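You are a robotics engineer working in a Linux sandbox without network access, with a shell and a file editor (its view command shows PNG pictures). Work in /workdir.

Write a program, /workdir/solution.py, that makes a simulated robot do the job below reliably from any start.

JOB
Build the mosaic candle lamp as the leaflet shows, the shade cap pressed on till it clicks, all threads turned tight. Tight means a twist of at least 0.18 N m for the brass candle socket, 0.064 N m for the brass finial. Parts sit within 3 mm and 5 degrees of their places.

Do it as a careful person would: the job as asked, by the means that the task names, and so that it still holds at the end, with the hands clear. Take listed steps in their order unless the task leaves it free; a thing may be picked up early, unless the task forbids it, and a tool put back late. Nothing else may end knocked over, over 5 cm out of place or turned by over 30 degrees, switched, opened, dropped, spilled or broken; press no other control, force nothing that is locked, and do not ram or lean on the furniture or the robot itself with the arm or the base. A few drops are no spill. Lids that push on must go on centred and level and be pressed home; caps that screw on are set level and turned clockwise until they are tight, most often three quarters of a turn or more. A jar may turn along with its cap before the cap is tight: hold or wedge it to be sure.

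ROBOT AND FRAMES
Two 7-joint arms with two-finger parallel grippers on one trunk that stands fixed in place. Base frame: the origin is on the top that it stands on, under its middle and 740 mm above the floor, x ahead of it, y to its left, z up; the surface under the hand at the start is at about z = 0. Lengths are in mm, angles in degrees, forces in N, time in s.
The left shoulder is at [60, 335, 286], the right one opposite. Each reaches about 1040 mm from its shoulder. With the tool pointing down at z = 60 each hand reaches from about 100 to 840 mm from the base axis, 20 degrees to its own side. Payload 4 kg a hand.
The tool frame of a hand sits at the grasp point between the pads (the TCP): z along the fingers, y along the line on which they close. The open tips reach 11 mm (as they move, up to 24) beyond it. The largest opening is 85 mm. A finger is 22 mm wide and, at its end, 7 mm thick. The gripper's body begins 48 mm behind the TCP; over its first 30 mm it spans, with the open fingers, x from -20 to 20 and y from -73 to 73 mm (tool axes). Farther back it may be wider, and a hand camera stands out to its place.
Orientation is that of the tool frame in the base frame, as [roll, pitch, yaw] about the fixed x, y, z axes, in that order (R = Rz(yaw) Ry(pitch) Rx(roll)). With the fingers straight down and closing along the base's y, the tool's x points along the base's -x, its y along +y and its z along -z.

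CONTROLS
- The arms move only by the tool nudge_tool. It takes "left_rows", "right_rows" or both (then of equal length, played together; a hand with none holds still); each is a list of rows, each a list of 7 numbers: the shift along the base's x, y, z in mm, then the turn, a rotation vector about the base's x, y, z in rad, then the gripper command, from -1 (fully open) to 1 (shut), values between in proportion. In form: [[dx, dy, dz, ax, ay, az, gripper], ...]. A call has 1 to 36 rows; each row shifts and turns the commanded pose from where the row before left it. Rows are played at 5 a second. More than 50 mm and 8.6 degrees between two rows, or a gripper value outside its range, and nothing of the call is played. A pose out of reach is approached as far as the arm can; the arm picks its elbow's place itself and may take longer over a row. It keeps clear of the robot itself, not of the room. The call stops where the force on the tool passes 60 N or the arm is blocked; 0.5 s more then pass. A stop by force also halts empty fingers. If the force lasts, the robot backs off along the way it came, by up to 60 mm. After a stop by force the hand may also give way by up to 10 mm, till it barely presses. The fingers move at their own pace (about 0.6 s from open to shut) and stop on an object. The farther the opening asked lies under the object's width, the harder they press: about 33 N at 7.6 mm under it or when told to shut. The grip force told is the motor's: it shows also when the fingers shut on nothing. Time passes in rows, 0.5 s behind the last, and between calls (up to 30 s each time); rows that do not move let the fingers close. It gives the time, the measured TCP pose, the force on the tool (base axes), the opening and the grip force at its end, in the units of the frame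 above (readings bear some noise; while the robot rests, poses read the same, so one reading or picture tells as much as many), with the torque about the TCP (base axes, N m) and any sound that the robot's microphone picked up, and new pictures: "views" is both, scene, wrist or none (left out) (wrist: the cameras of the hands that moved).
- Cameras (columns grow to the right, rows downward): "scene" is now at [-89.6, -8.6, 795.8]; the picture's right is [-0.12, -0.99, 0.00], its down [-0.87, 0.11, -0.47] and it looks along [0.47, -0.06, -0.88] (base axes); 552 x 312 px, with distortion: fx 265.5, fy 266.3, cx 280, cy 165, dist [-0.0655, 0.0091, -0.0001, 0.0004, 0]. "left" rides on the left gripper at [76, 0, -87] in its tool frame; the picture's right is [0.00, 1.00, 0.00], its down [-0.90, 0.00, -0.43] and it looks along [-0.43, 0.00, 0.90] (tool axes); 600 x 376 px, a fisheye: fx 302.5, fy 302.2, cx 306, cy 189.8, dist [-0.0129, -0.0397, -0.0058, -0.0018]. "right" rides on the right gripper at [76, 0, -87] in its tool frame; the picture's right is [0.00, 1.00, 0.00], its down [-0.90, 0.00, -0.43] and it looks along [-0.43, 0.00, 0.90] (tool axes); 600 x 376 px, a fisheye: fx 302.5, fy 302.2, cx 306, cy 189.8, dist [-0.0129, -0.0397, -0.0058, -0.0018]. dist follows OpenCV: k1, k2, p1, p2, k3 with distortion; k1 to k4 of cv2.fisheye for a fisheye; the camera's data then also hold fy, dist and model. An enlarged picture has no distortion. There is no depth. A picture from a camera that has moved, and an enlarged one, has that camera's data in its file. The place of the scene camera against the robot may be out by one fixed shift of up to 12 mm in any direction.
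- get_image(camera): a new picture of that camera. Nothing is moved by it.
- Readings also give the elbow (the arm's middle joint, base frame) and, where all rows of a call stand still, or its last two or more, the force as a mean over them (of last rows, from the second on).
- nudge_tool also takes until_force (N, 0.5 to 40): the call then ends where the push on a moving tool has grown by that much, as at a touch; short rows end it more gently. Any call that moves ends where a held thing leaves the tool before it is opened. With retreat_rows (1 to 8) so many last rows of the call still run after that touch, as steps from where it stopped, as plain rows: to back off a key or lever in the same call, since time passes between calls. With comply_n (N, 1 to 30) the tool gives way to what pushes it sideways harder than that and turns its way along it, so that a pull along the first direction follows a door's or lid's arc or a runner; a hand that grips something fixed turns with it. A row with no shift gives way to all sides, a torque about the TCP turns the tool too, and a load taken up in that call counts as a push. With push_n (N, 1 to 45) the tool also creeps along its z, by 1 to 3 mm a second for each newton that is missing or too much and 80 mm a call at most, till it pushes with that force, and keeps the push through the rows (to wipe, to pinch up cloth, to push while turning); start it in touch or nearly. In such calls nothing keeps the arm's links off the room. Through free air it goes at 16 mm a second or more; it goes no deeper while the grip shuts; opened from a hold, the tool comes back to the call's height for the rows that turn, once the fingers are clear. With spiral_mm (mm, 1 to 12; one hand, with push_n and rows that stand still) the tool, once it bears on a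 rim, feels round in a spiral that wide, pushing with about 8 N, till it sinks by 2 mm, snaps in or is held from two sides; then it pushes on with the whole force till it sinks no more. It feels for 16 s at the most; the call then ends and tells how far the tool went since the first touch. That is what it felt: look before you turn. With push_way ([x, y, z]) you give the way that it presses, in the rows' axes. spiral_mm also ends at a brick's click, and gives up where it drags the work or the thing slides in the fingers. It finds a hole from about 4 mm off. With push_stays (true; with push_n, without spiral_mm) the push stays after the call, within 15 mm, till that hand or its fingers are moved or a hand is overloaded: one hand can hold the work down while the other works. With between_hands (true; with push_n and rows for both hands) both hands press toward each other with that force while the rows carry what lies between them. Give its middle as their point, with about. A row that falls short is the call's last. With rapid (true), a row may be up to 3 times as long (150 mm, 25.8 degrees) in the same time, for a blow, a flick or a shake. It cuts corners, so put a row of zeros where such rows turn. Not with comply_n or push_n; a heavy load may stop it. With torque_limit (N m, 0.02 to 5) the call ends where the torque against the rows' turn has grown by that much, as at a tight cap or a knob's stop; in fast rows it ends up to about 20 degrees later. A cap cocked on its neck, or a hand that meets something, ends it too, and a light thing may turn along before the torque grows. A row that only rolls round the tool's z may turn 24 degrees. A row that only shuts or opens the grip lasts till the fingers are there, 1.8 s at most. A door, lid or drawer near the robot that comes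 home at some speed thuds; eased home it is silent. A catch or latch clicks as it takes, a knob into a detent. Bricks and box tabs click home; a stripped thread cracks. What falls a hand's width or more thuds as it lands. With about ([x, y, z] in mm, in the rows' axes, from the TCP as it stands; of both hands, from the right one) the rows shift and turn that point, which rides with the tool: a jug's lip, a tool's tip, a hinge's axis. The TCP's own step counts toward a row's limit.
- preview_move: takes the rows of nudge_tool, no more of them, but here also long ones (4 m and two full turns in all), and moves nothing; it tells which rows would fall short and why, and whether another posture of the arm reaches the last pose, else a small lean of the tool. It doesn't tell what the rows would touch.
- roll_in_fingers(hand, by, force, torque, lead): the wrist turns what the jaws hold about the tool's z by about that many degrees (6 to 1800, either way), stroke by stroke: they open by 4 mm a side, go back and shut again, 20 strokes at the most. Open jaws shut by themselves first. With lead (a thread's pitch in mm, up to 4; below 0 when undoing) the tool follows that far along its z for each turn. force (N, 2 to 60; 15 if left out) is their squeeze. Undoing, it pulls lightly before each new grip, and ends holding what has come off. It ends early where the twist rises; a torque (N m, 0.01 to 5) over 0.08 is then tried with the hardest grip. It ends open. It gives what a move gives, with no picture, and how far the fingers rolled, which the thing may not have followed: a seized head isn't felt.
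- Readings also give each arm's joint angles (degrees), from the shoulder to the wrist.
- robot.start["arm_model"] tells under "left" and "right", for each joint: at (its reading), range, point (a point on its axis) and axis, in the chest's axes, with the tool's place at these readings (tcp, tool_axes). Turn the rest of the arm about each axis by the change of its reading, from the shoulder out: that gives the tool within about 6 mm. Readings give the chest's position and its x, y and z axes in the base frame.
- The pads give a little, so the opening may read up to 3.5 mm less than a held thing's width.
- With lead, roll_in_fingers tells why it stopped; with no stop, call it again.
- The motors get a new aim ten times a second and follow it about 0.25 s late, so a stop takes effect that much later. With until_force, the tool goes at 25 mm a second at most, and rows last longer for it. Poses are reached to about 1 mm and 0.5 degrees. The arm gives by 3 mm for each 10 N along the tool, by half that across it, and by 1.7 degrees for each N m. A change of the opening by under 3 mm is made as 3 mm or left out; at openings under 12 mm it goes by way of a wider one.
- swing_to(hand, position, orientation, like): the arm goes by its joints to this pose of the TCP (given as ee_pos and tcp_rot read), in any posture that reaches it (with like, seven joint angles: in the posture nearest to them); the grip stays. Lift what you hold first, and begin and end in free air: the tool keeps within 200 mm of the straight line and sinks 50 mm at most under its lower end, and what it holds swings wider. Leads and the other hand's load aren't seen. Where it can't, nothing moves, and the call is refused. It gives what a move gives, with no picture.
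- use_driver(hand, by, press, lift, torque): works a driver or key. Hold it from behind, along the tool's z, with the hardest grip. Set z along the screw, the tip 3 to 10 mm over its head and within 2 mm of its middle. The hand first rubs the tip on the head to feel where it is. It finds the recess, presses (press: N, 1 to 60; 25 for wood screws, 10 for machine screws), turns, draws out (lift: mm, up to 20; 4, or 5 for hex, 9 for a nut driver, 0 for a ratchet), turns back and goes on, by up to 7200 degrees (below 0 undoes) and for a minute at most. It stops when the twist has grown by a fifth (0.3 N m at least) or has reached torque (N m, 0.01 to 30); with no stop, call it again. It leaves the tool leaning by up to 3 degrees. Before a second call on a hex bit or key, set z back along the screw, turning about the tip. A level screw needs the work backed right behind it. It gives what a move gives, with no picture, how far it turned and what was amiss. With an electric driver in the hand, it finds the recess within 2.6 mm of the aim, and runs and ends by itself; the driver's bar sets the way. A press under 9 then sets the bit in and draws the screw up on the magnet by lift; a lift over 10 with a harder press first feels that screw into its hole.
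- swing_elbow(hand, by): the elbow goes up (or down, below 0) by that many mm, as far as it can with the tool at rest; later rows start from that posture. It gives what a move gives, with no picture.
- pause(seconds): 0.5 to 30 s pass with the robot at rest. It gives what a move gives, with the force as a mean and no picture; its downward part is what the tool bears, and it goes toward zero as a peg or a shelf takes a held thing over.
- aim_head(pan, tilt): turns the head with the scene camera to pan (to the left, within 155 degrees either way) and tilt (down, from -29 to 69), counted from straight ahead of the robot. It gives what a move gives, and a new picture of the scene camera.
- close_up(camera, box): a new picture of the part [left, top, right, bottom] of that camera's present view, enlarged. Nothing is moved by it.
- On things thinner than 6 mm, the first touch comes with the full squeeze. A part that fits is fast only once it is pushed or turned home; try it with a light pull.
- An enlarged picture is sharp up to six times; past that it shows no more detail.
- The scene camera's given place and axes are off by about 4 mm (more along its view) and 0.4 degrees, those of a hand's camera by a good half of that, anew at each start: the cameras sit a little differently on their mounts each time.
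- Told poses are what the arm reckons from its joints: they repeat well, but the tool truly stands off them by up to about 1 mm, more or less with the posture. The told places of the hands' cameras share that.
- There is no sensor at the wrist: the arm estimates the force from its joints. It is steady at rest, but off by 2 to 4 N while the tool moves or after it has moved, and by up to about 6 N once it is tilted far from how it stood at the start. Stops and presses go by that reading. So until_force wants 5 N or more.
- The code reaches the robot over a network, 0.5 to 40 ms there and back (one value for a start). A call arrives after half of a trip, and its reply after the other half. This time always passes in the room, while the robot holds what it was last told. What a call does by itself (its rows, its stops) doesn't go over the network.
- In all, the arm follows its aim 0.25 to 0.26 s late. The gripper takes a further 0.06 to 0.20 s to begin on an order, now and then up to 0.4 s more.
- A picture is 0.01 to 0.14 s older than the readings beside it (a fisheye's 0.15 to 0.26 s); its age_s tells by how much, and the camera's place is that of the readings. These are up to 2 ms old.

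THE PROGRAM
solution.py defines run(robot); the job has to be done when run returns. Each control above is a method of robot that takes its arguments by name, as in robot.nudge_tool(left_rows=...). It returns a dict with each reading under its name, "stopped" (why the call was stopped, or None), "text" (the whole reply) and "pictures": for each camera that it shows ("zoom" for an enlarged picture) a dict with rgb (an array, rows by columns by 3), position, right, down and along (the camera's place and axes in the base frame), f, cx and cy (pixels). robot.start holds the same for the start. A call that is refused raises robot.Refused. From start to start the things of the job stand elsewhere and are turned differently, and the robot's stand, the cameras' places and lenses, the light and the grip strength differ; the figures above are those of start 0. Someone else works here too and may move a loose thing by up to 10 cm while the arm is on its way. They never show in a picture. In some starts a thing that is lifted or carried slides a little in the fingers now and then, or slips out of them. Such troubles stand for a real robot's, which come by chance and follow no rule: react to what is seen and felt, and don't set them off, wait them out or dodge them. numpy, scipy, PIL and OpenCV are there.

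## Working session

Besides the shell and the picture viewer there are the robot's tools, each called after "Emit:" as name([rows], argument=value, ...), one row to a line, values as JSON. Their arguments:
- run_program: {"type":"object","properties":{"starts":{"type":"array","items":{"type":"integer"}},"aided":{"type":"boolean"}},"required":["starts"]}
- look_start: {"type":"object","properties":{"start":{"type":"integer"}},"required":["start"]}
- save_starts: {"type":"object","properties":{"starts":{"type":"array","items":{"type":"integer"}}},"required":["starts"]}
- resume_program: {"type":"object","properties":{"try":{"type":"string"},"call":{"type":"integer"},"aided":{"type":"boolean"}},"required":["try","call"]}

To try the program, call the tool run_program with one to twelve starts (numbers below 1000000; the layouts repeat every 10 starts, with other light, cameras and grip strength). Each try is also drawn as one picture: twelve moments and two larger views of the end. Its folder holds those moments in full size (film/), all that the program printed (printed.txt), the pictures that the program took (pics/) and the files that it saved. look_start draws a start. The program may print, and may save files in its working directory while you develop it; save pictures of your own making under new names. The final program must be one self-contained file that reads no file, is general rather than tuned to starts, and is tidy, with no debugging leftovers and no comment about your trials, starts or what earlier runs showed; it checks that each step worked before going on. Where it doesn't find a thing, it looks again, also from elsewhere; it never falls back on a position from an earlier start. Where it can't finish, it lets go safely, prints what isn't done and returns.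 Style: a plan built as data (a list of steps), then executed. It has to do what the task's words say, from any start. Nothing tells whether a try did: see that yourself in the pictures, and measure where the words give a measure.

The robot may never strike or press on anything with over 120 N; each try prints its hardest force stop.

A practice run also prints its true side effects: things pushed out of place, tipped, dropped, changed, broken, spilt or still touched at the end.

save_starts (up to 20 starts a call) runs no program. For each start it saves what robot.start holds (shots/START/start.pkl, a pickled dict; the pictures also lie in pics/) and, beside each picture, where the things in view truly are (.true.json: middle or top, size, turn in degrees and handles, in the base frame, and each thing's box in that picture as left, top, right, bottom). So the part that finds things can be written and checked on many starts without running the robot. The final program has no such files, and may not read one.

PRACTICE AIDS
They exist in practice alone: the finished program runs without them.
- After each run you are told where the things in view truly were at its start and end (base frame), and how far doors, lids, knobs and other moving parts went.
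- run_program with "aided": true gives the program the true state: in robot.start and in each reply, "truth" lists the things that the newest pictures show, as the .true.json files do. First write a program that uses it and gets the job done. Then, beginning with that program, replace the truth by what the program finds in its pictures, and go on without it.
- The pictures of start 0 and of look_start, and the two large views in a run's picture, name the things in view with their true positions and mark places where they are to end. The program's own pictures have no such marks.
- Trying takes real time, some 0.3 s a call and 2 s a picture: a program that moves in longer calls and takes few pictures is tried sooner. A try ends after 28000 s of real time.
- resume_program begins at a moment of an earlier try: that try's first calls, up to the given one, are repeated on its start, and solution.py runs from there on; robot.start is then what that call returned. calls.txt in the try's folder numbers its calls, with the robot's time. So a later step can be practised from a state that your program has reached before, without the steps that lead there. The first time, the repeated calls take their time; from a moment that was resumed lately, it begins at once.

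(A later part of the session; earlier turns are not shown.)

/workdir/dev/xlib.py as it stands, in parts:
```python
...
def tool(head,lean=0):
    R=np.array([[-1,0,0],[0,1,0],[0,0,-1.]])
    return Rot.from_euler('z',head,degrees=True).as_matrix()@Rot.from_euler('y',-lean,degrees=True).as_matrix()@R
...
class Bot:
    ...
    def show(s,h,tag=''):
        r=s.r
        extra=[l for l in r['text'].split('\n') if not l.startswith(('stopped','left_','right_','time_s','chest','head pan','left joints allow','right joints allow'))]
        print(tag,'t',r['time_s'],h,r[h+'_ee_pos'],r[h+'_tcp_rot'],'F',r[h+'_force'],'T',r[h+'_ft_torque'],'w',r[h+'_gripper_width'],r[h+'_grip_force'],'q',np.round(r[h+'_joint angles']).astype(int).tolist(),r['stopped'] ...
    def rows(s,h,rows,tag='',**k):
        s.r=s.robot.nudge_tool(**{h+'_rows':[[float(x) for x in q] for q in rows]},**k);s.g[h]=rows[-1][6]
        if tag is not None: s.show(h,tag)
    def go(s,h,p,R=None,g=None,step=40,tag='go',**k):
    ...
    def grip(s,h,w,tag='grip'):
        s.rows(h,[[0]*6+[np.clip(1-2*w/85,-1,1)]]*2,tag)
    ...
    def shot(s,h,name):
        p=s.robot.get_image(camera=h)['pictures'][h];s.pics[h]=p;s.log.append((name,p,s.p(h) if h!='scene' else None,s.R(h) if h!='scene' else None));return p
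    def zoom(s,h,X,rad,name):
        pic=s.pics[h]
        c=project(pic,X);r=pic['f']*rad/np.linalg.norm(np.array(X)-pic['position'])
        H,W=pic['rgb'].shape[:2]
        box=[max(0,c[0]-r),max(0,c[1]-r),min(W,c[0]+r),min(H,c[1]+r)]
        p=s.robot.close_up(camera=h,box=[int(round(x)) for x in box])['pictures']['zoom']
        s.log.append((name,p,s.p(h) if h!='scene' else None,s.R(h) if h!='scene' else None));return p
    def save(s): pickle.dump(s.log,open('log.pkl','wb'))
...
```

Emit:
resume_program(try="014_start0", call=196, aided=true)

```text
start 0: the program ran to its end; ended at 751 s after 18 calls; force stops 0; side effects: mosaic crown is still touched; picture: runs/015_start0/film.png
truly, at the start (base frame, mm): brass lamp foot middle [443.0, -140.0, 68.0], turned 146.0 degrees; brass dome middle [670.0, -230.0, 12.0], turned 109.0 degrees; blue bead middle [315.0, 72.0, 9.0], turned 103.0 degrees; brass baluster middle [544.0, -317.0, 22.0], turned 120.0 degrees; red bead middle [591.0, -65.0, 9.0], turned 107.0 degrees; brass shade ring middle [252.0, -23.0, 8.0], turned 169.0 degrees; short lamp candle middle [480.0, -271.0, 19.0], turned 161.0 degrees; mosaic lamp shade middle [136.0, 51.0, 59.0], turned 145.0 degrees; brass candle socket middle [235.0, 103.0, 15.0], turned -77.0 degrees; brass shade cap middle [612.0, -389.0, 18.0], turned -74.0 degrees; brass finial middle [338.0, -93.0, 20.0], turned -16.0 degrees; leaflet middle [368.0, -370.0, 133.0], turned 132.0 degrees
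truly, at the end (base frame, mm): brass lamp foot middle [443.0, -140.0, 68.0], turned 146.0 degrees; brass dome middle [443.0, -139.0, 30.0], turned 106.0 degrees; brass baluster middle [443.0, -139.0, 82.0], turned 71.0 degrees; red bead middle [443.0, -139.0, 113.0], turned 108.0 degrees; brass shade ring middle [443.0, -140.0, 129.0], turned 167.0 degrees; mosaic lamp shade middle [443.0, -141.0, 185.0], turned 57.0 degrees; brass shade cap middle [443.0, -141.0, 251.0], turned 159.0 degrees; brass finial middle [443.0, -141.0, 280.0], turned -144.0 degrees; leaflet middle [368.0, -370.0, 133.0], turned 132.0 degrees
8, -59, 86, 24, 80, 20]  
roll 15 0.07 t 654.0 right [442.4, -140.7, 296.6] [-179.9, 0.2, -5.8] F [-0.8, 0.4, 1.5] T [-0.11, -0.01, 0.03] w 37.2 0.1 q [0, 21, -38, 87, 13, 76, -44] the twist at the wrist rose to the torque asked for ['fingers rolled: 70.0', 'strokes: 3']
[('de cap', 158.0, [233.0, 269.0], 0), ('finial', -133.0, [260.0, 299.0], 0)]
roll 15 0.07 t 665.4 right [442.4, -140.8, 296.6] [-180.0, 0.2, -8.5] F [-2.5, 0.4, 0.3] T [-0.08, -0.4, 0.07] w 37.6 0.1 q [1, 21, -36, 87, 12, 76, -47] the twist at the wrist rose to the torque asked for ['fingers rolled: 2.0', 'strokes: 2']
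[('de cap', 158.0, [233.0, 269.0], 0), ('finial', -137.0, [260.0, 299.0], 0)]
roll 15 0.12 t 677.1 right [442.3, -140.7, 296.3] [179.9, 0.3, -18.1] F [-0.7, 0.2, 1.2] T [0.11, -0.04, 0.21] w 37.2 0.1 q [2, 21, -34, 87, 11, 76, -55] the twist at the wrist rose to the torque asked for ['fingers rolled: 2.0', 'strokes: 2']
[('de cap', 158.0, [233.0, 269.0], 0), ('finial', -142.0, [260.0, 299.0], 0)]
roll 15 0.12 t 688.7 right [442.4, -140.8, 296.2] [179.8, 0.3, -24.8] F [-1.0, 0.5, 2.4] T [0.07, -0.17, 0.04] w 36.4 0.0 q [4, 20, -31, 87, 10, 76, -61] the twist at the wrist rose to the torque asked for ['fingers rolled: 2.0', 'strokes: 2']
[('de cap', 158.0, [233.0, 269.0], 0), ('finial', -143.0, [260.0, 299.0], 0)]
roll 15 0.2 t 700.7 right [442.7, -140.9, 295.7] [179.9, 0.4, -32.5] F [-2.1, 0.6, 2.8] T [-0.1, -0.23, 0.1] w 37.2 0.0 q [5, 20, -29, 87, 9, 76, -68] the twist at the wrist rose to the torque asked for ['fingers rolled: 2.0', 'strokes: 2']
[('de cap', 158.0, [233.0, 269.0], 0), ('finial', -142.0, [260.0, 299.0], 0)]
roll 30 0.3 t 713.1 right [443.0, -141.0, 295.0] [179.9, 0.4, -52.6] F [-1.8, 1.6, 0.3] T [-0.07, -0.2, 0.09] w 37.2 0.1 q [9, 19, -24, 88, 8, 75, -86] the twist at the wrist rose to the torque asked for ['fingers rolled: 18.0', 'strokes: 2']
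[('de cap', 159.0, [233.0, 269.0], 0), ('finial', -142.0, [260.0, 299.0], 0)]
roll 60 0.6 t 733.0 right [442.7, -139.8, 294.5] [179.9, 0.5, -82.2] F [-1.9, 1.2, 0.5] T [-0.17, -0.24, 0.12] w 37.2 0.1 q [22, 17, -5, 88, 1, 74, -110]  ['fingers rolled: 150.0', 'strokes: 2']
[('de cap', 159.0, [233.0, 269.0], 0), ('finial', -144.0, [260.0, 299.0], 0)]
roll 60 2 t 750.6 right [442.3, -139.8, 294.0] [179.8, 0.2, -111.9] F [-2.0, 1.7, 0.1] T [-0.25, -0.3, 0.15] w 36.0 0.0 q [30, 17, 5, 89, -2, 74, -136]  ['fingers rolled: 150.0', 'strokes: 2']
[('de cap', 159.0, [233.0, 269.0], 0), ('finial', -144.0, [260.0, 299.0], 0)]
```

```bash
cd /workdir; cat > dev/e11.py <<'E'
def run(robot):
    b=Bot(robot);b.g['right']=1-2*47/85
    F=np.array([443,-140.])
    def tr(*names):
        r=robot.get_image(camera='scene')
        return [(t['name'][-6:],t['yaw'],t['centre']) for t in r['truth'] if any(n in t['name'] for n in names)]
    N=('foot','socket','ring')
    print(tr(*N))
    b.go('right',[*F,163.5],tool(240))
    for f,tq in [(60,.3),(60,2),(60,2)]:
        b.r=robot.roll_in_fingers(hand='right',by=40,force=f,torque=tq)
        b.show('right','roll %g %g'%(f,tq))
        print(tr(*N))
    b.go('right',[*F,163.5],tool(180))
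    R=tool(-90,50)
    tip=np.array([443,-140+43,12.5])
    p=tip-R[:,2]*22+[0,0,9]
    b.go('left',p+[0,120,140],R,g=.6)
    b.go('left',p+[0,10,20],R)
    b.go('left',p+[0,0,6],R)
    b.go('left',p+[0,0,-15],R,step=2,until_force=8)
    b.rows('left',[[0]*6+[.6]]*4,'push',push_n=18,push_way=[0,0,-1],push_stays=True)
    print(tr(*N))
    b.shot('scene','s');b.zoom('scene',[443,-100,60],150,'z')
    for f,tq in [(60,.3),(60,.4),(60,2),(60,2)]:
        b.r=robot.roll_in_fingers(hand='right',by=40,force=f,torque=tq)
        b.show('right','roll %g %g'%(f,tq))
        print(tr(*N))
    b.grip('right',0)
    for i in range(20):
        b.rows('right',[[0,0,0,0,0,-np.radians(2),1],[0]*6+[1]],tag=None)
        print(b.r['right_ft_torque'][2],b.r['right_gripper_width'],b.r.get('heard'),end=' | ')
    print(tr(*N))
    b.save()
E
cat dev/xlib.py dev/e11.py > solution.py
```

```text
(no output)
```

Emit:
resume_program(try="009_start0", call=106, aided=true)

```text
start 0: the program ran to its end; ended at 442 s after 47 calls; force stops 0; side effects: mosaic foot is still touched; mosaic cup is still touched; picture: runs/016_start0/film.png
truly, at the start (base frame, mm): brass lamp foot middle [443.0, -140.0, 68.0], turned 146.0 degrees; brass dome middle [670.0, -230.0, 12.0], turned 109.0 degrees; blue bead middle [315.0, 72.0, 9.0], turned 103.0 degrees; brass baluster middle [544.0, -317.0, 22.0], turned 120.0 degrees; red bead middle [591.0, -65.0, 9.0], turned 107.0 degrees; brass shade ring middle [252.0, -23.0, 8.0], turned 169.0 degrees; short lamp candle middle [480.0, -271.0, 19.0], turned 161.0 degrees; mosaic lamp shade middle [136.0, 51.0, 59.0], turned 145.0 degrees; brass candle socket middle [235.0, 103.0, 15.0], turned -77.0 degrees; brass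 shade cap middle [612.0, -389.0, 18.0], turned -74.0 degrees; brass finial middle [338.0, -93.0, 20.0], turned -16.0 degrees; leaflet middle [368.0, -370.0, 133.0], turned 132.0 degrees
truly, at the end (base frame, mm): brass lamp foot middle [442.0, -140.0, 68.0], turned 136.0 degrees; brass dome middle [442.0, -140.0, 30.0], turned 96.0 degrees; blue bead middle [442.0, -140.0, 51.0], turned 103.0 degrees; brass baluster middle [442.0, -140.0, 82.0], turned 60.0 degrees; red bead middle [442.0, -140.0, 113.0], turned 98.0 degrees; brass shade ring middle [442.0, -141.0, 129.0], turned 156.0 degrees; short lamp candle middle [480.0, -271.0, 19.0], turned 161.0 degrees; mosaic lamp shade middle [136.0, 51.0, 59.0], turned 145.0 degrees; brass candle socket middle [442.0, -140.0, 140.0], turned -113.0 degrees; brass shade cap middle [612.0, -389.0, 18.0], turned -74.0 degrees; brass finial middle [338.0, -93.0, 20.0], turned -16.0 degrees; leaflet middle [368.0, -370.0, 133.0], turned 132.0 degrees
3.4, 3.3] T [0.13, 0.37, -0.36] w 16.8 0.3 q [22, 54, -3, 111, -100, 43, -19] stopped in row 7 (left hand): the force on the tool changed by as much as was asked; the commanded pose now lies on the row's line, as far along as the tool got 
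push t 381.5 left [444.2, -79.7, 33.8] [-179.8, 50.6, 90.1] F [-1.2, 8.2, 16.3] T [-0.16, 0.55, -0.41] w 17.6 1.7 q [22, 54, -3, 111, -100, 44, -18]  
[('p foot', 136.0, [443.0, -140.0, 68.0]), ('e ring', 157.0, [442.0, -140.0, 129.0]), ('socket', -110.0, [443.0, -140.0, 140.0])]
roll 60 0.3 t 395.0 right [443.0, -140.4, 163.6] [179.9, -0.3, -7.7] F [-0.5, 0.3, 0.6] T [-0.04, -0.03, 0.03] w 47.5 0.1 q [31, 25, 7, 103, -3, 52, -31] the twist at the wrist rose to the torque asked for ['fingers rolled: 2.0', 'strokes: 2']
[('p foot', 136.0, [442.0, -140.0, 68.0]), ('e ring', 157.0, [442.0, -141.0, 129.0]), ('socket', -111.0, [442.0, -140.0, 140.0])]
roll 60 0.4 t 410.0 right [442.7, -140.9, 163.9] [-179.9, -0.5, -46.9] F [-2.0, 1.2, 0.6] T [-0.15, -0.17, -0.07] w 47.5 0.1 q [36, 25, 14, 103, -7, 52, -66]  ['fingers rolled: 40.0', 'strokes: 2']
[('p foot', 136.0, [442.0, -140.0, 68.0]), ('e ring', 157.0, [442.0, -141.0, 129.0]), ('socket', -111.0, [442.0, -140.0, 140.0])]
roll 60 2 t 415.8 right [443.1, -140.9, 163.9] [180.0, -0.2, -86.9] F [-2.7, -0.4, 1.4] T [0.1, -0.25, 0.16] w 48.4 0.0 q [43, 26, 24, 103, -13, 53, -101]  ['fingers rolled: 40.0', 'strokes: 1']
[('p foot', 136.0, [442.0, -140.0, 68.0]), ('e ring', 157.0, [442.0, -141.0, 129.0]), ('socket', -111.0, [442.0, -140.0, 140.0])]
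roll 60 2 t 421.6 right [442.1, -140.2, 164.0] [-179.7, -0.2, -126.8] F [-1.1, 0.4, -0.3] T [-0.09, -0.31, 0.16] w 48.8 0.0 q [51, 28, 34, 104, -18, 54, -135]  ['fingers rolled: 40.0', 'strokes: 1']
[('p foot', 136.0, [442.0, -140.0, 68.0]), ('e ring', 157.0, [442.0, -141.0, 129.0]), ('socket', -111.0, [442.0, -140.0, 140.0])]
grip t 422.9 right [442.1, -140.2, 164.1] [-179.6, -0.3, -126.8] F [-0.9, -0.1, 0.1] T [-0.07, -0.27, -0.03] w 31.6 33.0 q [51, 28, 34, 104, -18, 54, -136]  
0.6 31.6 None | 0.54 31.9 None | 0.53 31.9 None | 0.46 32.4 None | 0.4 32.4 None | 0.39 32.4 None | 0.27 32.9 None | 0.18 32.9 None | 0.26 32.4 None | 0.25 32.4 None | 0.3 32.4 None | 0.12 32.4 None | 0.06 31.9 None | 0.24 31.9 None | 0.41 31.6 None | 0.44 31.6 None | 0.58 31.9 None | 0.5 31.9 None | 0.5 32.4 None | 0.51 32.4 None | [('p foot', 136.0, [442.0, -140.0, 68.0]), ('e ring', 156.0, [442.0, -141.0, 129.0]), ('socket', -113.0, [442.0, -140.0, 140.0])]
```

```bash
cd /workdir; cat runs/016*/printed.txt | cut -c1-290 | head -20
```

```text
[('p foot', 146.0, [443.0, -140.0, 68.0]), ('e ring', 167.0, [443.0, -140.0, 129.0]), ('socket', -90.0, [443.0, -140.0, 140.0])]
go t 346.7 right [443.4, -140.1, 163.0] [180.0, 0.3, 59.8] F [-0.8, 2.4, 1.3] T [-0.12, 0.06, 0.06] w 47.5 0.0 q [21, 26, -7, 102, 4, 52, 30]  
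roll 60 0.3 t 360.5 right [442.3, -140.1, 163.8] [180.0, -0.2, 43.4] F [-0.8, 0.1, 0.0] T [0.2, -0.04, 0.14] w 48.8 0.1 q [24, 25, -3, 103, 2, 52, 16] the twist at the wrist rose to the torque asked for ['fingers rolled: 1.0', 'strokes: 2']
[('p foot', 146.0, [443.0, -140.0, 68.0]), ('e ring', 167.0, [443.0, -140.0, 129.0]), ('socket', -92.0, [443.0, -140.0, 140.0])]
roll 60 2 t 366.2 right [442.2, -140.3, 164.8] [-179.8, -0.1, 3.4] F [-2.1, 1.1, -0.3] T [-0.13, -0.14, -0.05] w 47.2 0.0 q [30, 25, 5, 103, -3, 52, -20]  ['fingers rolled: 40.0', 'strokes: 1']
[('p foot', 139.0, [442.0, -140.0, 68.0]), ('e ring', 161.0, [442.0, -140.0, 129.0]), ('socket', -106.0, [442.0, -140.0, 140.0])]
roll 60 2 t 372.0 right [442.3, -139.9, 164.8] [-179.7, 0.0, -36.5] F [-1.3, 1.1, -0.5] T [-0.16, -0.11, 0.18] w 47.5 0.1 q [37, 25, 14, 103, -8, 52, -55]  ['fingers rolled: 40.0', 'strokes: 1']
[('p foot', 136.0, [443.0, -140.0, 68.0]), ('e ring', 157.0, [442.0, -140.0, 129.0]), ('socket', -110.0, [443.0, -140.0, 140.0])]
go t 373.8 right [442.7, -140.4, 162.9] [179.9, -0.1, 0.0] F [-1.4, -0.4, 0.0] T [0.25, -0.15, 0.08] w 47.5 0.1 q [30, 25, 5, 103, -3, 52, -24]  
go t 375.5 left [442.6, 39.3, 175.2] [-179.9, 49.8, 90.4] F [-0.5, 3.1, -0.3] T [-0.23, 0.03, 0.05] w 16.8 0.0 q [10, 32, 4, 117, -73, 54, -40]  
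go t 377.2 left [442.7, -69.4, 55.9] [179.9, 49.9, 89.8] F [-0.4, 3.2, 0.8] T [-0.12, 0.16, 0.13] w 16.8 0.1 q [20, 50, -4, 112, -97, 43, -22]  
go t 378.1 left [443.4, -80.7, 41.8] [-180.0, 50.4, 89.8] F [-1.6, 2.8, 0.1] T [-0.18, 0.05, 0.12] w 16.8 0.0 q [22, 53, -3, 111, -100, 43, -20]  
go t 380.1 left [443.9, -79.8, 34.3] [-180.0, 49.9, 89.8] F [2.1, 3.4, 3.3] T [0.13, 0.37, -0.36] w 16.8 0.3 q [22, 54, -3, 111, -100, 43, -19] stopped in row 7 (left hand): the force on the tool changed by as much as was asked; the commanded pose now lies on the row's line, as far along a
push t 381.5 left [444.2, -79.7, 33.8] [-179.8, 50.6, 90.1] F [-1.2, 8.2, 16.3] T [-0.16, 0.55, -0.41] w 17.6 1.7 q [22, 54, -3, 111, -100, 44, -18]  
[('p foot', 136.0, [443.0, -140.0, 68.0]), ('e ring', 157.0, [442.0, -140.0, 129.0]), ('socket', -110.0, [443.0, -140.0, 140.0])]
roll 60 0.3 t 395.0 right [443.0, -140.4, 163.6] [179.9, -0.3, -7.7] F [-0.5, 0.3, 0.6] T [-0.04, -0.03, 0.03] w 47.5 0.1 q [31, 25, 7, 103, -3, 52, -31] the twist at the wrist rose to the torque asked for ['fingers rolled: 2.0', 'strokes: 2']
[('p foot', 136.0, [442.0, -140.0, 68.0]), ('e ring', 157.0, [442.0, -141.0, 129.0]), ('socket', -111.0, [442.0, -140.0, 140.0])]
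roll 60 0.4 t 410.0 right [442.7, -140.9, 163.9] [-179.9, -0.5, -46.9] F [-2.0, 1.2, 0.6] T [-0.15, -0.17, -0.07] w 47.5 0.1 q [36, 25, 14, 103, -7, 52, -66]  ['fingers rolled: 40.0', 'strokes: 2']
[('p foot', 136.0, [442.0, -140.0, 68.0]), ('e ring', 157.0, [442.0, -141.0, 129.0]), ('socket', -111.0, [442.0, -140.0, 140.0])]
roll 60 2 t 415.8 right [443.1, -140.9, 163.9] [180.0, -0.2, -86.9] F [-2.7, -0.4, 1.4] T [0.1, -0.25, 0.16] w 48.4 0.0 q [43, 26, 24, 103, -13, 53, -101]  ['fingers rolled: 40.0', 'strokes: 1']
```

```bash
cd /workdir; python3 - <<'E'
import pickle,numpy as np
for s in range(20):
    d=pickle.load(open(f'shots/{s}/start.pkl','rb'))
    print(s,*[(np.round(d[h+'_ee_pos']).astype(int).tolist(),np.round(d[h+'_joint angles']).astype(int).tolist()) for h in('left','right')],d['head pan, tilt'],d['pictures']['scene']['f'],d['pictures']['right']['f'],d['pictures']['right']['cy'],d['right_gripper_width'])
E
```

```text
0 ([438, 140, 344], [0, 19, -39, 80, 12, 84, 142]) ([465, -281, 347], [-39, 28, -74, 82, 27, 89, 147]) [-6.9, 61.7] 265.5 302.5 189.8 85.2
1 ([451, 93, 281], [10, 25, -32, 84, 14, 75, 137]) ([378, -262, 334], [121, -31, 75, 101, 30, 88, 131]) [-1.8, 62.6] 228.4 302.5 189.8 85.1
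2 ([485, 246, 272], [-23, 27, -52, 89, 22, 74, 148]) ([436, -146, 296], [-2, 20, -39, 89, 13, 76, 141]) [-0.8, 64.1] 225.2 302.5 189.8 85.2
3 ([451, 90, 298], [12, 24, -31, 81, 13, 78, 137]) ([470, -273, 344], [-36, 29, -72, 82, 27, 89, 146]) [-18.8, 59.7] 281.2 302.5 189.8 85.3
4 ([538, 80, 298], [14, 35, -27, 63, 15, 86, 142]) ([438, -322, 311], [-52, 36, -91, 93, 36, 88, 140]) [-21.4, 58.3] 283.0 302.5 189.8 85.3
5 ([433, 154, 283], [-9, 22, -48, 91, 17, 74, 138]) ([416, -197, 348], [-12, 13, -42, 88, 9, 83, 150]) [-9.4, 67.9] 276.4 302.5 189.8 85.0
6 ([443, 123, 296], [8, 21, -30, 86, 10, 76, 142]) ([476, -264, 348], [-33, 28, -69, 80, 26, 89, 146]) [-17.3, 60.8] 230.1 302.5 189.8 85.3
7 ([446, 110, 284], [15, 22, -21, 86, 8, 74, 143]) ([504, -386, 331], [36, 30, 73, 81, -29, 90, -145]) [0.0, 61.0] 287.0 302.5 189.8 85.3
8 ([544, -7, 296], [30, 42, -13, 49, 9, 91, 140]) ([454, -358, 269], [50, 30, 82, 99, -31, 78, -141]) [-14.0, 59.0] 260.9 302.5 189.8 85.1
9 ([446, 110, 301], [7, 23, -33, 83, 12, 78, 139]) ([452, -302, 268], [-46, 42, -89, 96, 42, 84, 133]) [-11.9, 59.9] 228.0 302.5 189.8 85.2
10 ([450, 93, 309], [17, 22, -21, 80, 8, 79, 142]) ([471, -270, 242], [-31, 29, -59, 96, 26, 70, 146]) [-26.8, 65.4] 251.3 302.5 189.8 85.3
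11 ([452, 86, 282], [14, 25, -28, 82, 12, 76, 138]) ([440, -319, 301], [-51, 38, -91, 94, 38, 88, 138]) [5.2, 65.0] 276.3 302.5 189.8 85.3
12 ([509, 190, 272], [-13, 32, -50, 82, 25, 78, 142]) ([444, -122, 257], [4, 24, -36, 90, 15, 70, 138]) [-5.7, 63.9] 222.3 302.5 189.8 85.2
13 ([536, 88, 276], [11, 36, -30, 67, 17, 82, 141]) ([470, -272, 299], [-39, 37, -82, 89, 37, 86, 136]) [-5.1, 60.0] 253.4 302.5 189.8 85.1
14 ([440, 132, 290], [4, 21, -32, 88, 11, 75, 142]) ([477, -261, 281], [-36, 38, -78, 90, 37, 83, 135]) [-21.2, 59.7] 285.6 302.5 189.8 85.1
15 ([498, 219, 278], [-17, 29, -49, 85, 22, 77, 146]) ([471, -271, 332], [-37, 31, -75, 84, 30, 88, 143]) [13.6, 64.5] 241.5 302.5 189.8 85.1
16 ([442, 123, 270], [4, 23, -35, 89, 13, 72, 139]) ([472, -270, 328], [-37, 32, -75, 84, 30, 88, 142]) [-3.2, 59.4] 286.8 302.5 189.8 85.1
17 ([457, 41, 248], [24, 29, -20, 81, 10, 72, 136]) ([433, -329, 321], [-54, 35, -91, 92, 35, 88, 142]) [-4.4, 59.7] 223.4 302.5 189.8 85.2
18 ([459, 38, 251], [26, 29, -17, 80, 8, 72, 137]) ([401, -449, 320], [29, 10, 58, 97, -9, 77, -150]) [5.0, 66.8] 248.5 302.5 189.8 85.1
19 ([536, 84, 338], [15, 34, -25, 57, 14, 92, 144]) ([464, -282, 271], [-41, 40, -84, 94, 40, 84, 133]) [6.2, 61.1] 278.1 302.5 189.8 85.2
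```

```bash
cd /workdir && ls . dev runs shots && cat dev/xlib.py && cat dev/mont.py
```

```text
.:
dev
pics
runs
shots
solution.py
start0

dev:
e1.py
e10.py
e11.py
e2.py
e3.py
e4.py
e5.py
e6.py
e7.py
e8.py
e9.py
leaf.py
mont.py
rect.py
rect2.py
xlib.py

runs:
002_start1
003_start0
004_start0
005_start0
006_start0
007_start0
008_start0
009_start0
010_start0
011_start0
012_start0
013_start0
014_start0
015_start0
016_start0

shots:
0
1
10
11
12
13
14
15
16
17
18
19
2
3
4
5
6
7
8
9
import numpy as np, pickle, cv2
from scipy.spatial.transform import Rotation as Rot
def R_of(r,h): return Rot.from_euler('xyz',r[h+'_tcp_rot'],degrees=True).as_matrix()
def tool(head,lean=0):
    R=np.array([[-1,0,0],[0,1,0],[0,0,-1.]])
    return Rot.from_euler('z',head,degrees=True).as_matrix()@Rot.from_euler('y',-lean,degrees=True).as_matrix()@R
class Kin:
    def __init__(s,start,h):
        m=start['arm_model'][h]; c=np.array(start['chest position']); A=np.array(start['chest axes']).T
        s.q0=np.radians(m['at']); s.P=np.array(m['point'])@A.T+c; s.A=np.array(m['axis'])@A.T
        s.A/=np.linalg.norm(s.A,axis=1)[:,None]
        s.tcp=A@np.array(m['tcp'])+c; s.R=A@np.array(m['tool_axes']).T; s.lim=np.radians(m['range'])
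    def fk(s,q):
        R=np.eye(3);t=np.zeros(3);P=[];A=[]
        for i in range(7):
            P.append(R@s.P[i]+t);A.append(R@s.A[i])
            Ri=cv2.Rodrigues(s.A[i]*(q[i]-s.q0[i]))[0]
            t=t+R@(s.P[i]-Ri@s.P[i]);R=R@Ri
        return R@s.tcp+t,R@s.R,np.array(P),np.array(A)
    def ik(s,p,R,q,it=100,up=0):
        q=np.array(q,float)
        for _ in range(it):
            t,Rt,P,A=s.fk(q)
            e=np.r_[(p-t)/300,cv2.Rodrigues(R@Rt.T)[0].ravel()]
            J=np.vstack([np.cross(A,t-P).T/300,A.T])
            Ji=J.T@np.linalg.inv(J@J.T+1e-4*np.eye(6))
            d=Ji@e
            if up:
                g=np.zeros(7);g[:3]=np.cross(A[:3],P[3]-P[:3])[:,2]/300
                d+=up*(g-Ji@(J@g))*(_<it-10)
            q=np.clip(q+d*min(1,.3/(np.abs(d).max()+1e-9)),s.lim[:,0],s.lim[:,1])
        return q,np.linalg.norm(e)*300
def project(pic,X):
    X=np.asarray(X,float)-pic['position']
    x,y,z=X@np.array(pic['right']),X@np.array(pic['down']),X@np.array(pic['along'])
    m=pic.get('model')
    if m=='fisheye':
        r=np.hypot(x,y)+1e-9;th=np.arctan2(r,z);k=pic['dist'];d=th*(1+k[0]*th**2+k[1]*th**4+k[2]*th**6+k[3]*th**8)
        u,v=x/r*d,y/r*d
    else:
        u,v=x/z,y/z
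        if m=='radial':
            k=pic['dist'];r2=u*u+v*v;f=1+k[0]*r2+k[1]*r2*r2+k[4]*r2**3
            u,v=u*f+2*k[2]*u*v+k[3]*(r2+2*u*u),v*f+k[2]*(r2+2*v*v)+2*k[3]*u*v
    return np.stack([pic['cx']+pic['f']*u,pic['cy']+pic.get('fy',pic['f'])*v],-1)
class Bot:
    def __init__(s,robot):
        s.robot=robot;s.r=robot.start;s.g={'left':-1,'right':-1};s.pics={};s.log=[]
    def p(s,h): return np.array(s.r[h+'_ee_pos'])
    def R(s,h): return R_of(s.r,h)
    def show(s,h,tag=''):
        r=s.r
        extra=[l for l in r['text'].split('\n') if not l.startswith(('stopped','left_','right_','time_s','chest','head pan','left joints allow','right joints allow'))]
        print(tag,'t',r['time_s'],h,r[h+'_ee_pos'],r[h+'_tcp_rot'],'F',r[h+'_force'],'T',r[h+'_ft_torque'],'w',r[h+'_gripper_width'],r[h+'_grip_force'],'q',np.round(r[h+'_joint angles']).astype(int).tolist(),r['stopped'] or '',extra or '')
    def rows(s,h,rows,tag='',**k):
        s.r=s.robot.nudge_tool(**{h+'_rows':[[float(x) for x in q] for q in rows]},**k);s.g[h]=rows[-1][6]
        if tag is not None: s.show(h,tag)
    def go(s,h,p,R=None,g=None,step=40,tag='go',**k):
        if g is None:g=s.g[h]
        if R is None:R=s.R(h)
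        d=np.array(p)-s.p(h); w=Rot.from_matrix(R@s.R(h).T).as_rotvec()
        n=int(max(np.linalg.norm(d)/step,np.linalg.norm(w)/0.14))+1
        d=d/n;w=w/n
        while n>0:
            m=min(n,34)
            s.rows(h,[list(d)+list(w)+[g]]*m+([[0]*6+[g]] if m==n and not k else []),tag,**k); n-=m
    def grip(s,h,w,tag='grip'):
        s.rows(h,[[0]*6+[np.clip(1-2*w/85,-1,1)]]*2,tag)
    def swing(s,h,p,R,like=None):
        k={} if like is None else {'like':[float(x) for x in like]}
        s.r=s.robot.swing_to(hand=h,position=[float(x) for x in p],orientation=Rot.from_matrix(R).as_euler('xyz',degrees=True).tolist(),**k);s.show(h,'swing')
    def shot(s,h,name):
        p=s.robot.get_image(camera=h)['pictures'][h];s.pics[h]=p;s.log.append((name,p,s.p(h) if h!='scene' else None,s.R(h) if h!='scene' else None));return p
    def zoom(s,h,X,rad,name):
        pic=s.pics[h]
        c=project(pic,X);r=pic['f']*rad/np.linalg.norm(np.array(X)-pic['position'])
        H,W=pic['rgb'].shape[:2]
        box=[max(0,c[0]-r),max(0,c[1]-r),min(W,c[0]+r),min(H,c[1]+r)]
        p=s.robot.close_up(camera=h,box=[int(round(x)) for x in box])['pictures']['zoom']
        s.log.append((name,p,s.p(h) if h!='scene' else None,s.R(h) if h!='scene' else None));return p
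    def save(s): pickle.dump(s.log,open('log.pkl','wb'))
T0=dict(foot=(443,-140,136),dome=(670,-230,24),blue=(315,72,18),baluster=(544,-317,44),red=(591,-65,18),ring=(252,-23,15),candle=(480,-271,38),shade=(136,51,118),socket=(235,103,29),cap=(612,-389,36),finial=(338,-93,39))
import sys,pickle,numpy as np,cv2,re
run,pat,out=sys.argv[1:4]; cols=int(sys.argv[4]) if len(sys.argv)>4 else 4; sz=int(sys.argv[5]) if len(sys.argv)>5 else 450
import glob
L=pickle.load(open(glob.glob(f'/workdir/runs/{run}*/**/log.pkl',recursive=True)[0],'rb'))
ims=[]
for e in L:
    if re.search(pat,e[0]):
        im=e[1]['rgb']; s=sz/max(im.shape[:2]); im=cv2.resize(im,None,fx=s,fy=s,interpolation=cv2.INTER_AREA if s<1 else cv2.INTER_CUBIC)
        c=np.zeros((sz,sz,3),np.uint8); c[:im.shape[0],:im.shape[1]]=im[:sz,:sz]; cv2.putText(c,e[0],(3,14),0,.5,(255,255,0),1); ims.append(c)
while len(ims)%cols: ims.append(np.zeros_like(ims[0]))
cv2.imwrite('/workdir/pics/'+out,np.vstack([np.hstack(ims[i:i+cols]) for i in range(0,len(ims),cols)])[...,::-1])
```

```bash
cd /workdir && ls shots/0 shots/0/pics && cat shots/0/pics/*scene*.true.json | head -150
```

```text
shots/0:
pics
start.pkl

shots/0/pics:
000_left.json
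000_left.png
000_left.true.json
000_right.json
000_right.png
000_right.true.json
000_scene.json
000_scene.png
000_scene.true.json
{"time_s": 0.0, "things": [{"name": "brass lamp foot", "centre": [443.0, -140.0, 68.0], "size": [116.0, 116.0, 136.0], "yaw": 146.0, "tilt": 0, "foot_top_z": [0.0, 136.0], "box": [283, 112, 315, 150]}, {"name": "brass dome", "centre": [670.0, -230.0, 12.0], "size": [52.0, 49.0, 24.0], "yaw": 109.0, "tilt": 0, "foot_top_z": [0.0, 24.0], "box": [306, 82, 319, 93]}, {"name": "blue bead", "centre": [315.0, 72.0, 9.0], "size": [27.0, 26.0, 18.0], "yaw": 103.0, "tilt": 0, "foot_top_z": [0.0, 18.0], "box": [238, 170, 246, 177]}, {"name": "brass baluster", "centre": [544.0, -317.0, 22.0], "size": [33.0, 31.0, 44.0], "yaw": 120.0, "tilt": 0, "foot_top_z": [0.0, 44.0], "box": [336, 101, 345, 113]}, {"name": "red bead", "centre": [591.0, -65.0, 9.0], "size": [27.0, 26.0, 18.0], "yaw": 107.0, "tilt": 0, "foot_top_z": [0.0, 18.0], "box": [270, 102, 277, 110]}, {"name": "brass shade ring", "centre": [252.0, -23.0, 8.0], "size": [58.0, 58.0, 15.0], "yaw": 169.0, "tilt": 0, "foot_top_z": [0.0, 15.0], "box": [263, 178, 282, 196]}, {"name": "short lamp candle", "centre": [480.0, -271.0, 19.0], "size": [24.0, 24.0, 38.0], "yaw": 161.0, "tilt": 0, "foot_top_z": [0.0, 38.0], "box": [329, 116, 336, 127]}, {"name": "mosaic lamp shade", "centre": [136.0, 51.0, 59.0], "size": [108.0, 108.0, 118.0], "yaw": 145.0, "tilt": 0, "foot_top_z": [0.0, 118.0], "box": [232, 202, 270, 240]}, {"name": "brass candle socket", "centre": [235.0, 103.0, 15.0], "size": [33.0, 33.0, 29.0], "yaw": -77.0, "tilt": 0, "foot_top_z": [0.0, 29.0], "box": [228, 189, 239, 202]}, {"name": "brass shade cap", "centre": [612.0, -389.0, 18.0], "size": [52.0, 52.0, 36.0], "yaw": -74.0, "tilt": 0, "foot_top_z":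 [0.0, 36.0], "box": [347, 88, 361, 101]}, {"name": "brass finial", "centre": [338.0, -93.0, 20.0], "size": [25.0, 25.0, 39.0], "yaw": -16.0, "tilt": 0, "foot_top_z": [0.0, 39.0], "box": [286, 157, 294, 166]}, {"name": "leaflet", "centre": [368.0, -370.0, 133.0], "size": [420.0, 193.0, 265.0], "yaw": 132.0, "tilt": 0, "foot_top_z": [0.0, 265.0], "box": [308, 64, 443, 207]}]}
```

View /workdir/start0/pics/000_scene.png

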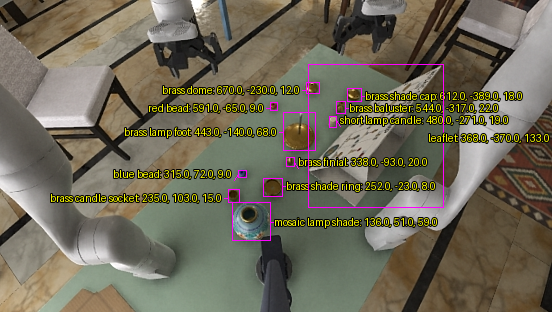

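```bash
cd /workdir && python dev/mont.py 006 '_top' m1.png 4 400 && python dev/mont.py 006 '_full' m2.png 3 600; python - <<'E'
import pickle
L=pickle.load(open('/workdir/runs/006_start0/log.pkl','rb'))
print([e[0] for e in L])
L=pickle.load(open('/workdir/runs/007_start0/log.pkl','rb'))
print([e[0] for e in L])
L=pickle.load(open('/workdir/runs/008_start0/log.pkl','rb'))
print([e[0] for e in L])
E
cat dev/e6.py
```

```text
['dome_full', 'dome_top', 'red_full', 'red_top', 'baluster_full', 'baluster_top', 'cap_full', 'cap_top', 'candle_full', 'candle_top', 'foot_full', 'foot_top', 'finial_full', 'finial_top', 'ring_full', 'ring_top', 'blue_full', 'blue_top', 'socket_full', 'socket_top', 'shade_full', 'shade_top']
['l', 'dome_own', 'dome_ownz', 'dome_side', 'dome_under', 'red_own', 'red_ownz', 'red_side', 'red_under', 'baluster_own', 'baluster_ownz', 'baluster_side', 'baluster_under', 'cap_own', 'cap_ownz', 'cap_side', 'cap_under', 'candle_own', 'candle_ownz', 'candle_side', 'candle_under', 'finial_own', 'finial_ownz', 'finial_side', 'finial_under', 'ring_own', 'ring_ownz', 'ring_side', 'ring_under', 'blue_own', 'blue_ownz', 'blue_side', 'blue_under', 'socket_own', 'socket_ownz', 'socket_side', 'socket_under', 'shade_own', 'shade_ownz', 'shade_side', 'shade_under']
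['l', 'foot', 'rod', 'dome_above', 'dome_on', 'blue_above', 'blue_on', 'baluster_above', 'baluster_on', 'red_above', 'red_on', 'ring_above', 'ring_on', 'socket_above', 'socket_down']
def run(robot):
    b=Bot(robot);b.g['right']=1-2*47/85
    F=np.array([443,-140.])
    b.go('right',[*F,220])
    b.go('right',[*F,220],tool(180))
    b.go('left',[450,200,300])
    b.shot('left','l')
    def pick(n,z,head,top):
        x,y,h=T0[n]
        R=tool(head)
        b.go('right',[*b.p('right')[:2],top],tag=None)
        b.go('right',[x,y,top],R,g=-1,tag=None)
        b.go('right',[x,y,z+25],R,tag=None)
        b.go('right',[x,y,z],R,tag=n)
        b.grip('right',0)
        b.go('right',[x,y,top],R,tag=None)
        b.go('right',[*F,top],tool(180),tag=None)
    for n,z,head,rim,top,f in [('candle',46,220,155,240,6),('shade',124,180,137,330,6),('cap',25,220,243.5,330,6)]:
        pick(n,z,head,top)
        b.go('right',[*F,rim+z+12],tool(180),tag=None)
        b.go('right',[*F,rim+z+5],tool(180),tag='above')
        b.zoom('left',[*F,rim],45,n+'_above')
        b.go('right',[*F,rim+z-25],tool(180),step=2,until_force=f,tag='down')
        b.rows('right',[[0]*6+[1]]*2,'rest')
        b.zoom('left',[*F,rim],45,n+'_down')
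        if n=='cap':
            for i in range(8):
                b.rows('right',[[0,0,-.75,0,0,0,1]]*2+[[0]*6+[1]]*2,'press')
                if 'click' in b.r['text']: break
            b.zoom('left',[*F,rim],45,n+'_pressed')
        b.grip('right',85)
        b.go('right',[*F,top],tag=None)
        b.zoom('left',[*F,rim],85,n+'_on')
    pick('finial',34,220,330)
    b.go('right',[*F,308],tool(180),tag='above')
    b.zoom('left',[*F,270],45,'finial_above')
    b.go('right',[*F,290],tool(180),step=2,until_force=6,tag='down')
    b.zoom('left',[*F,270],45,'finial_down')
    b.save()
```

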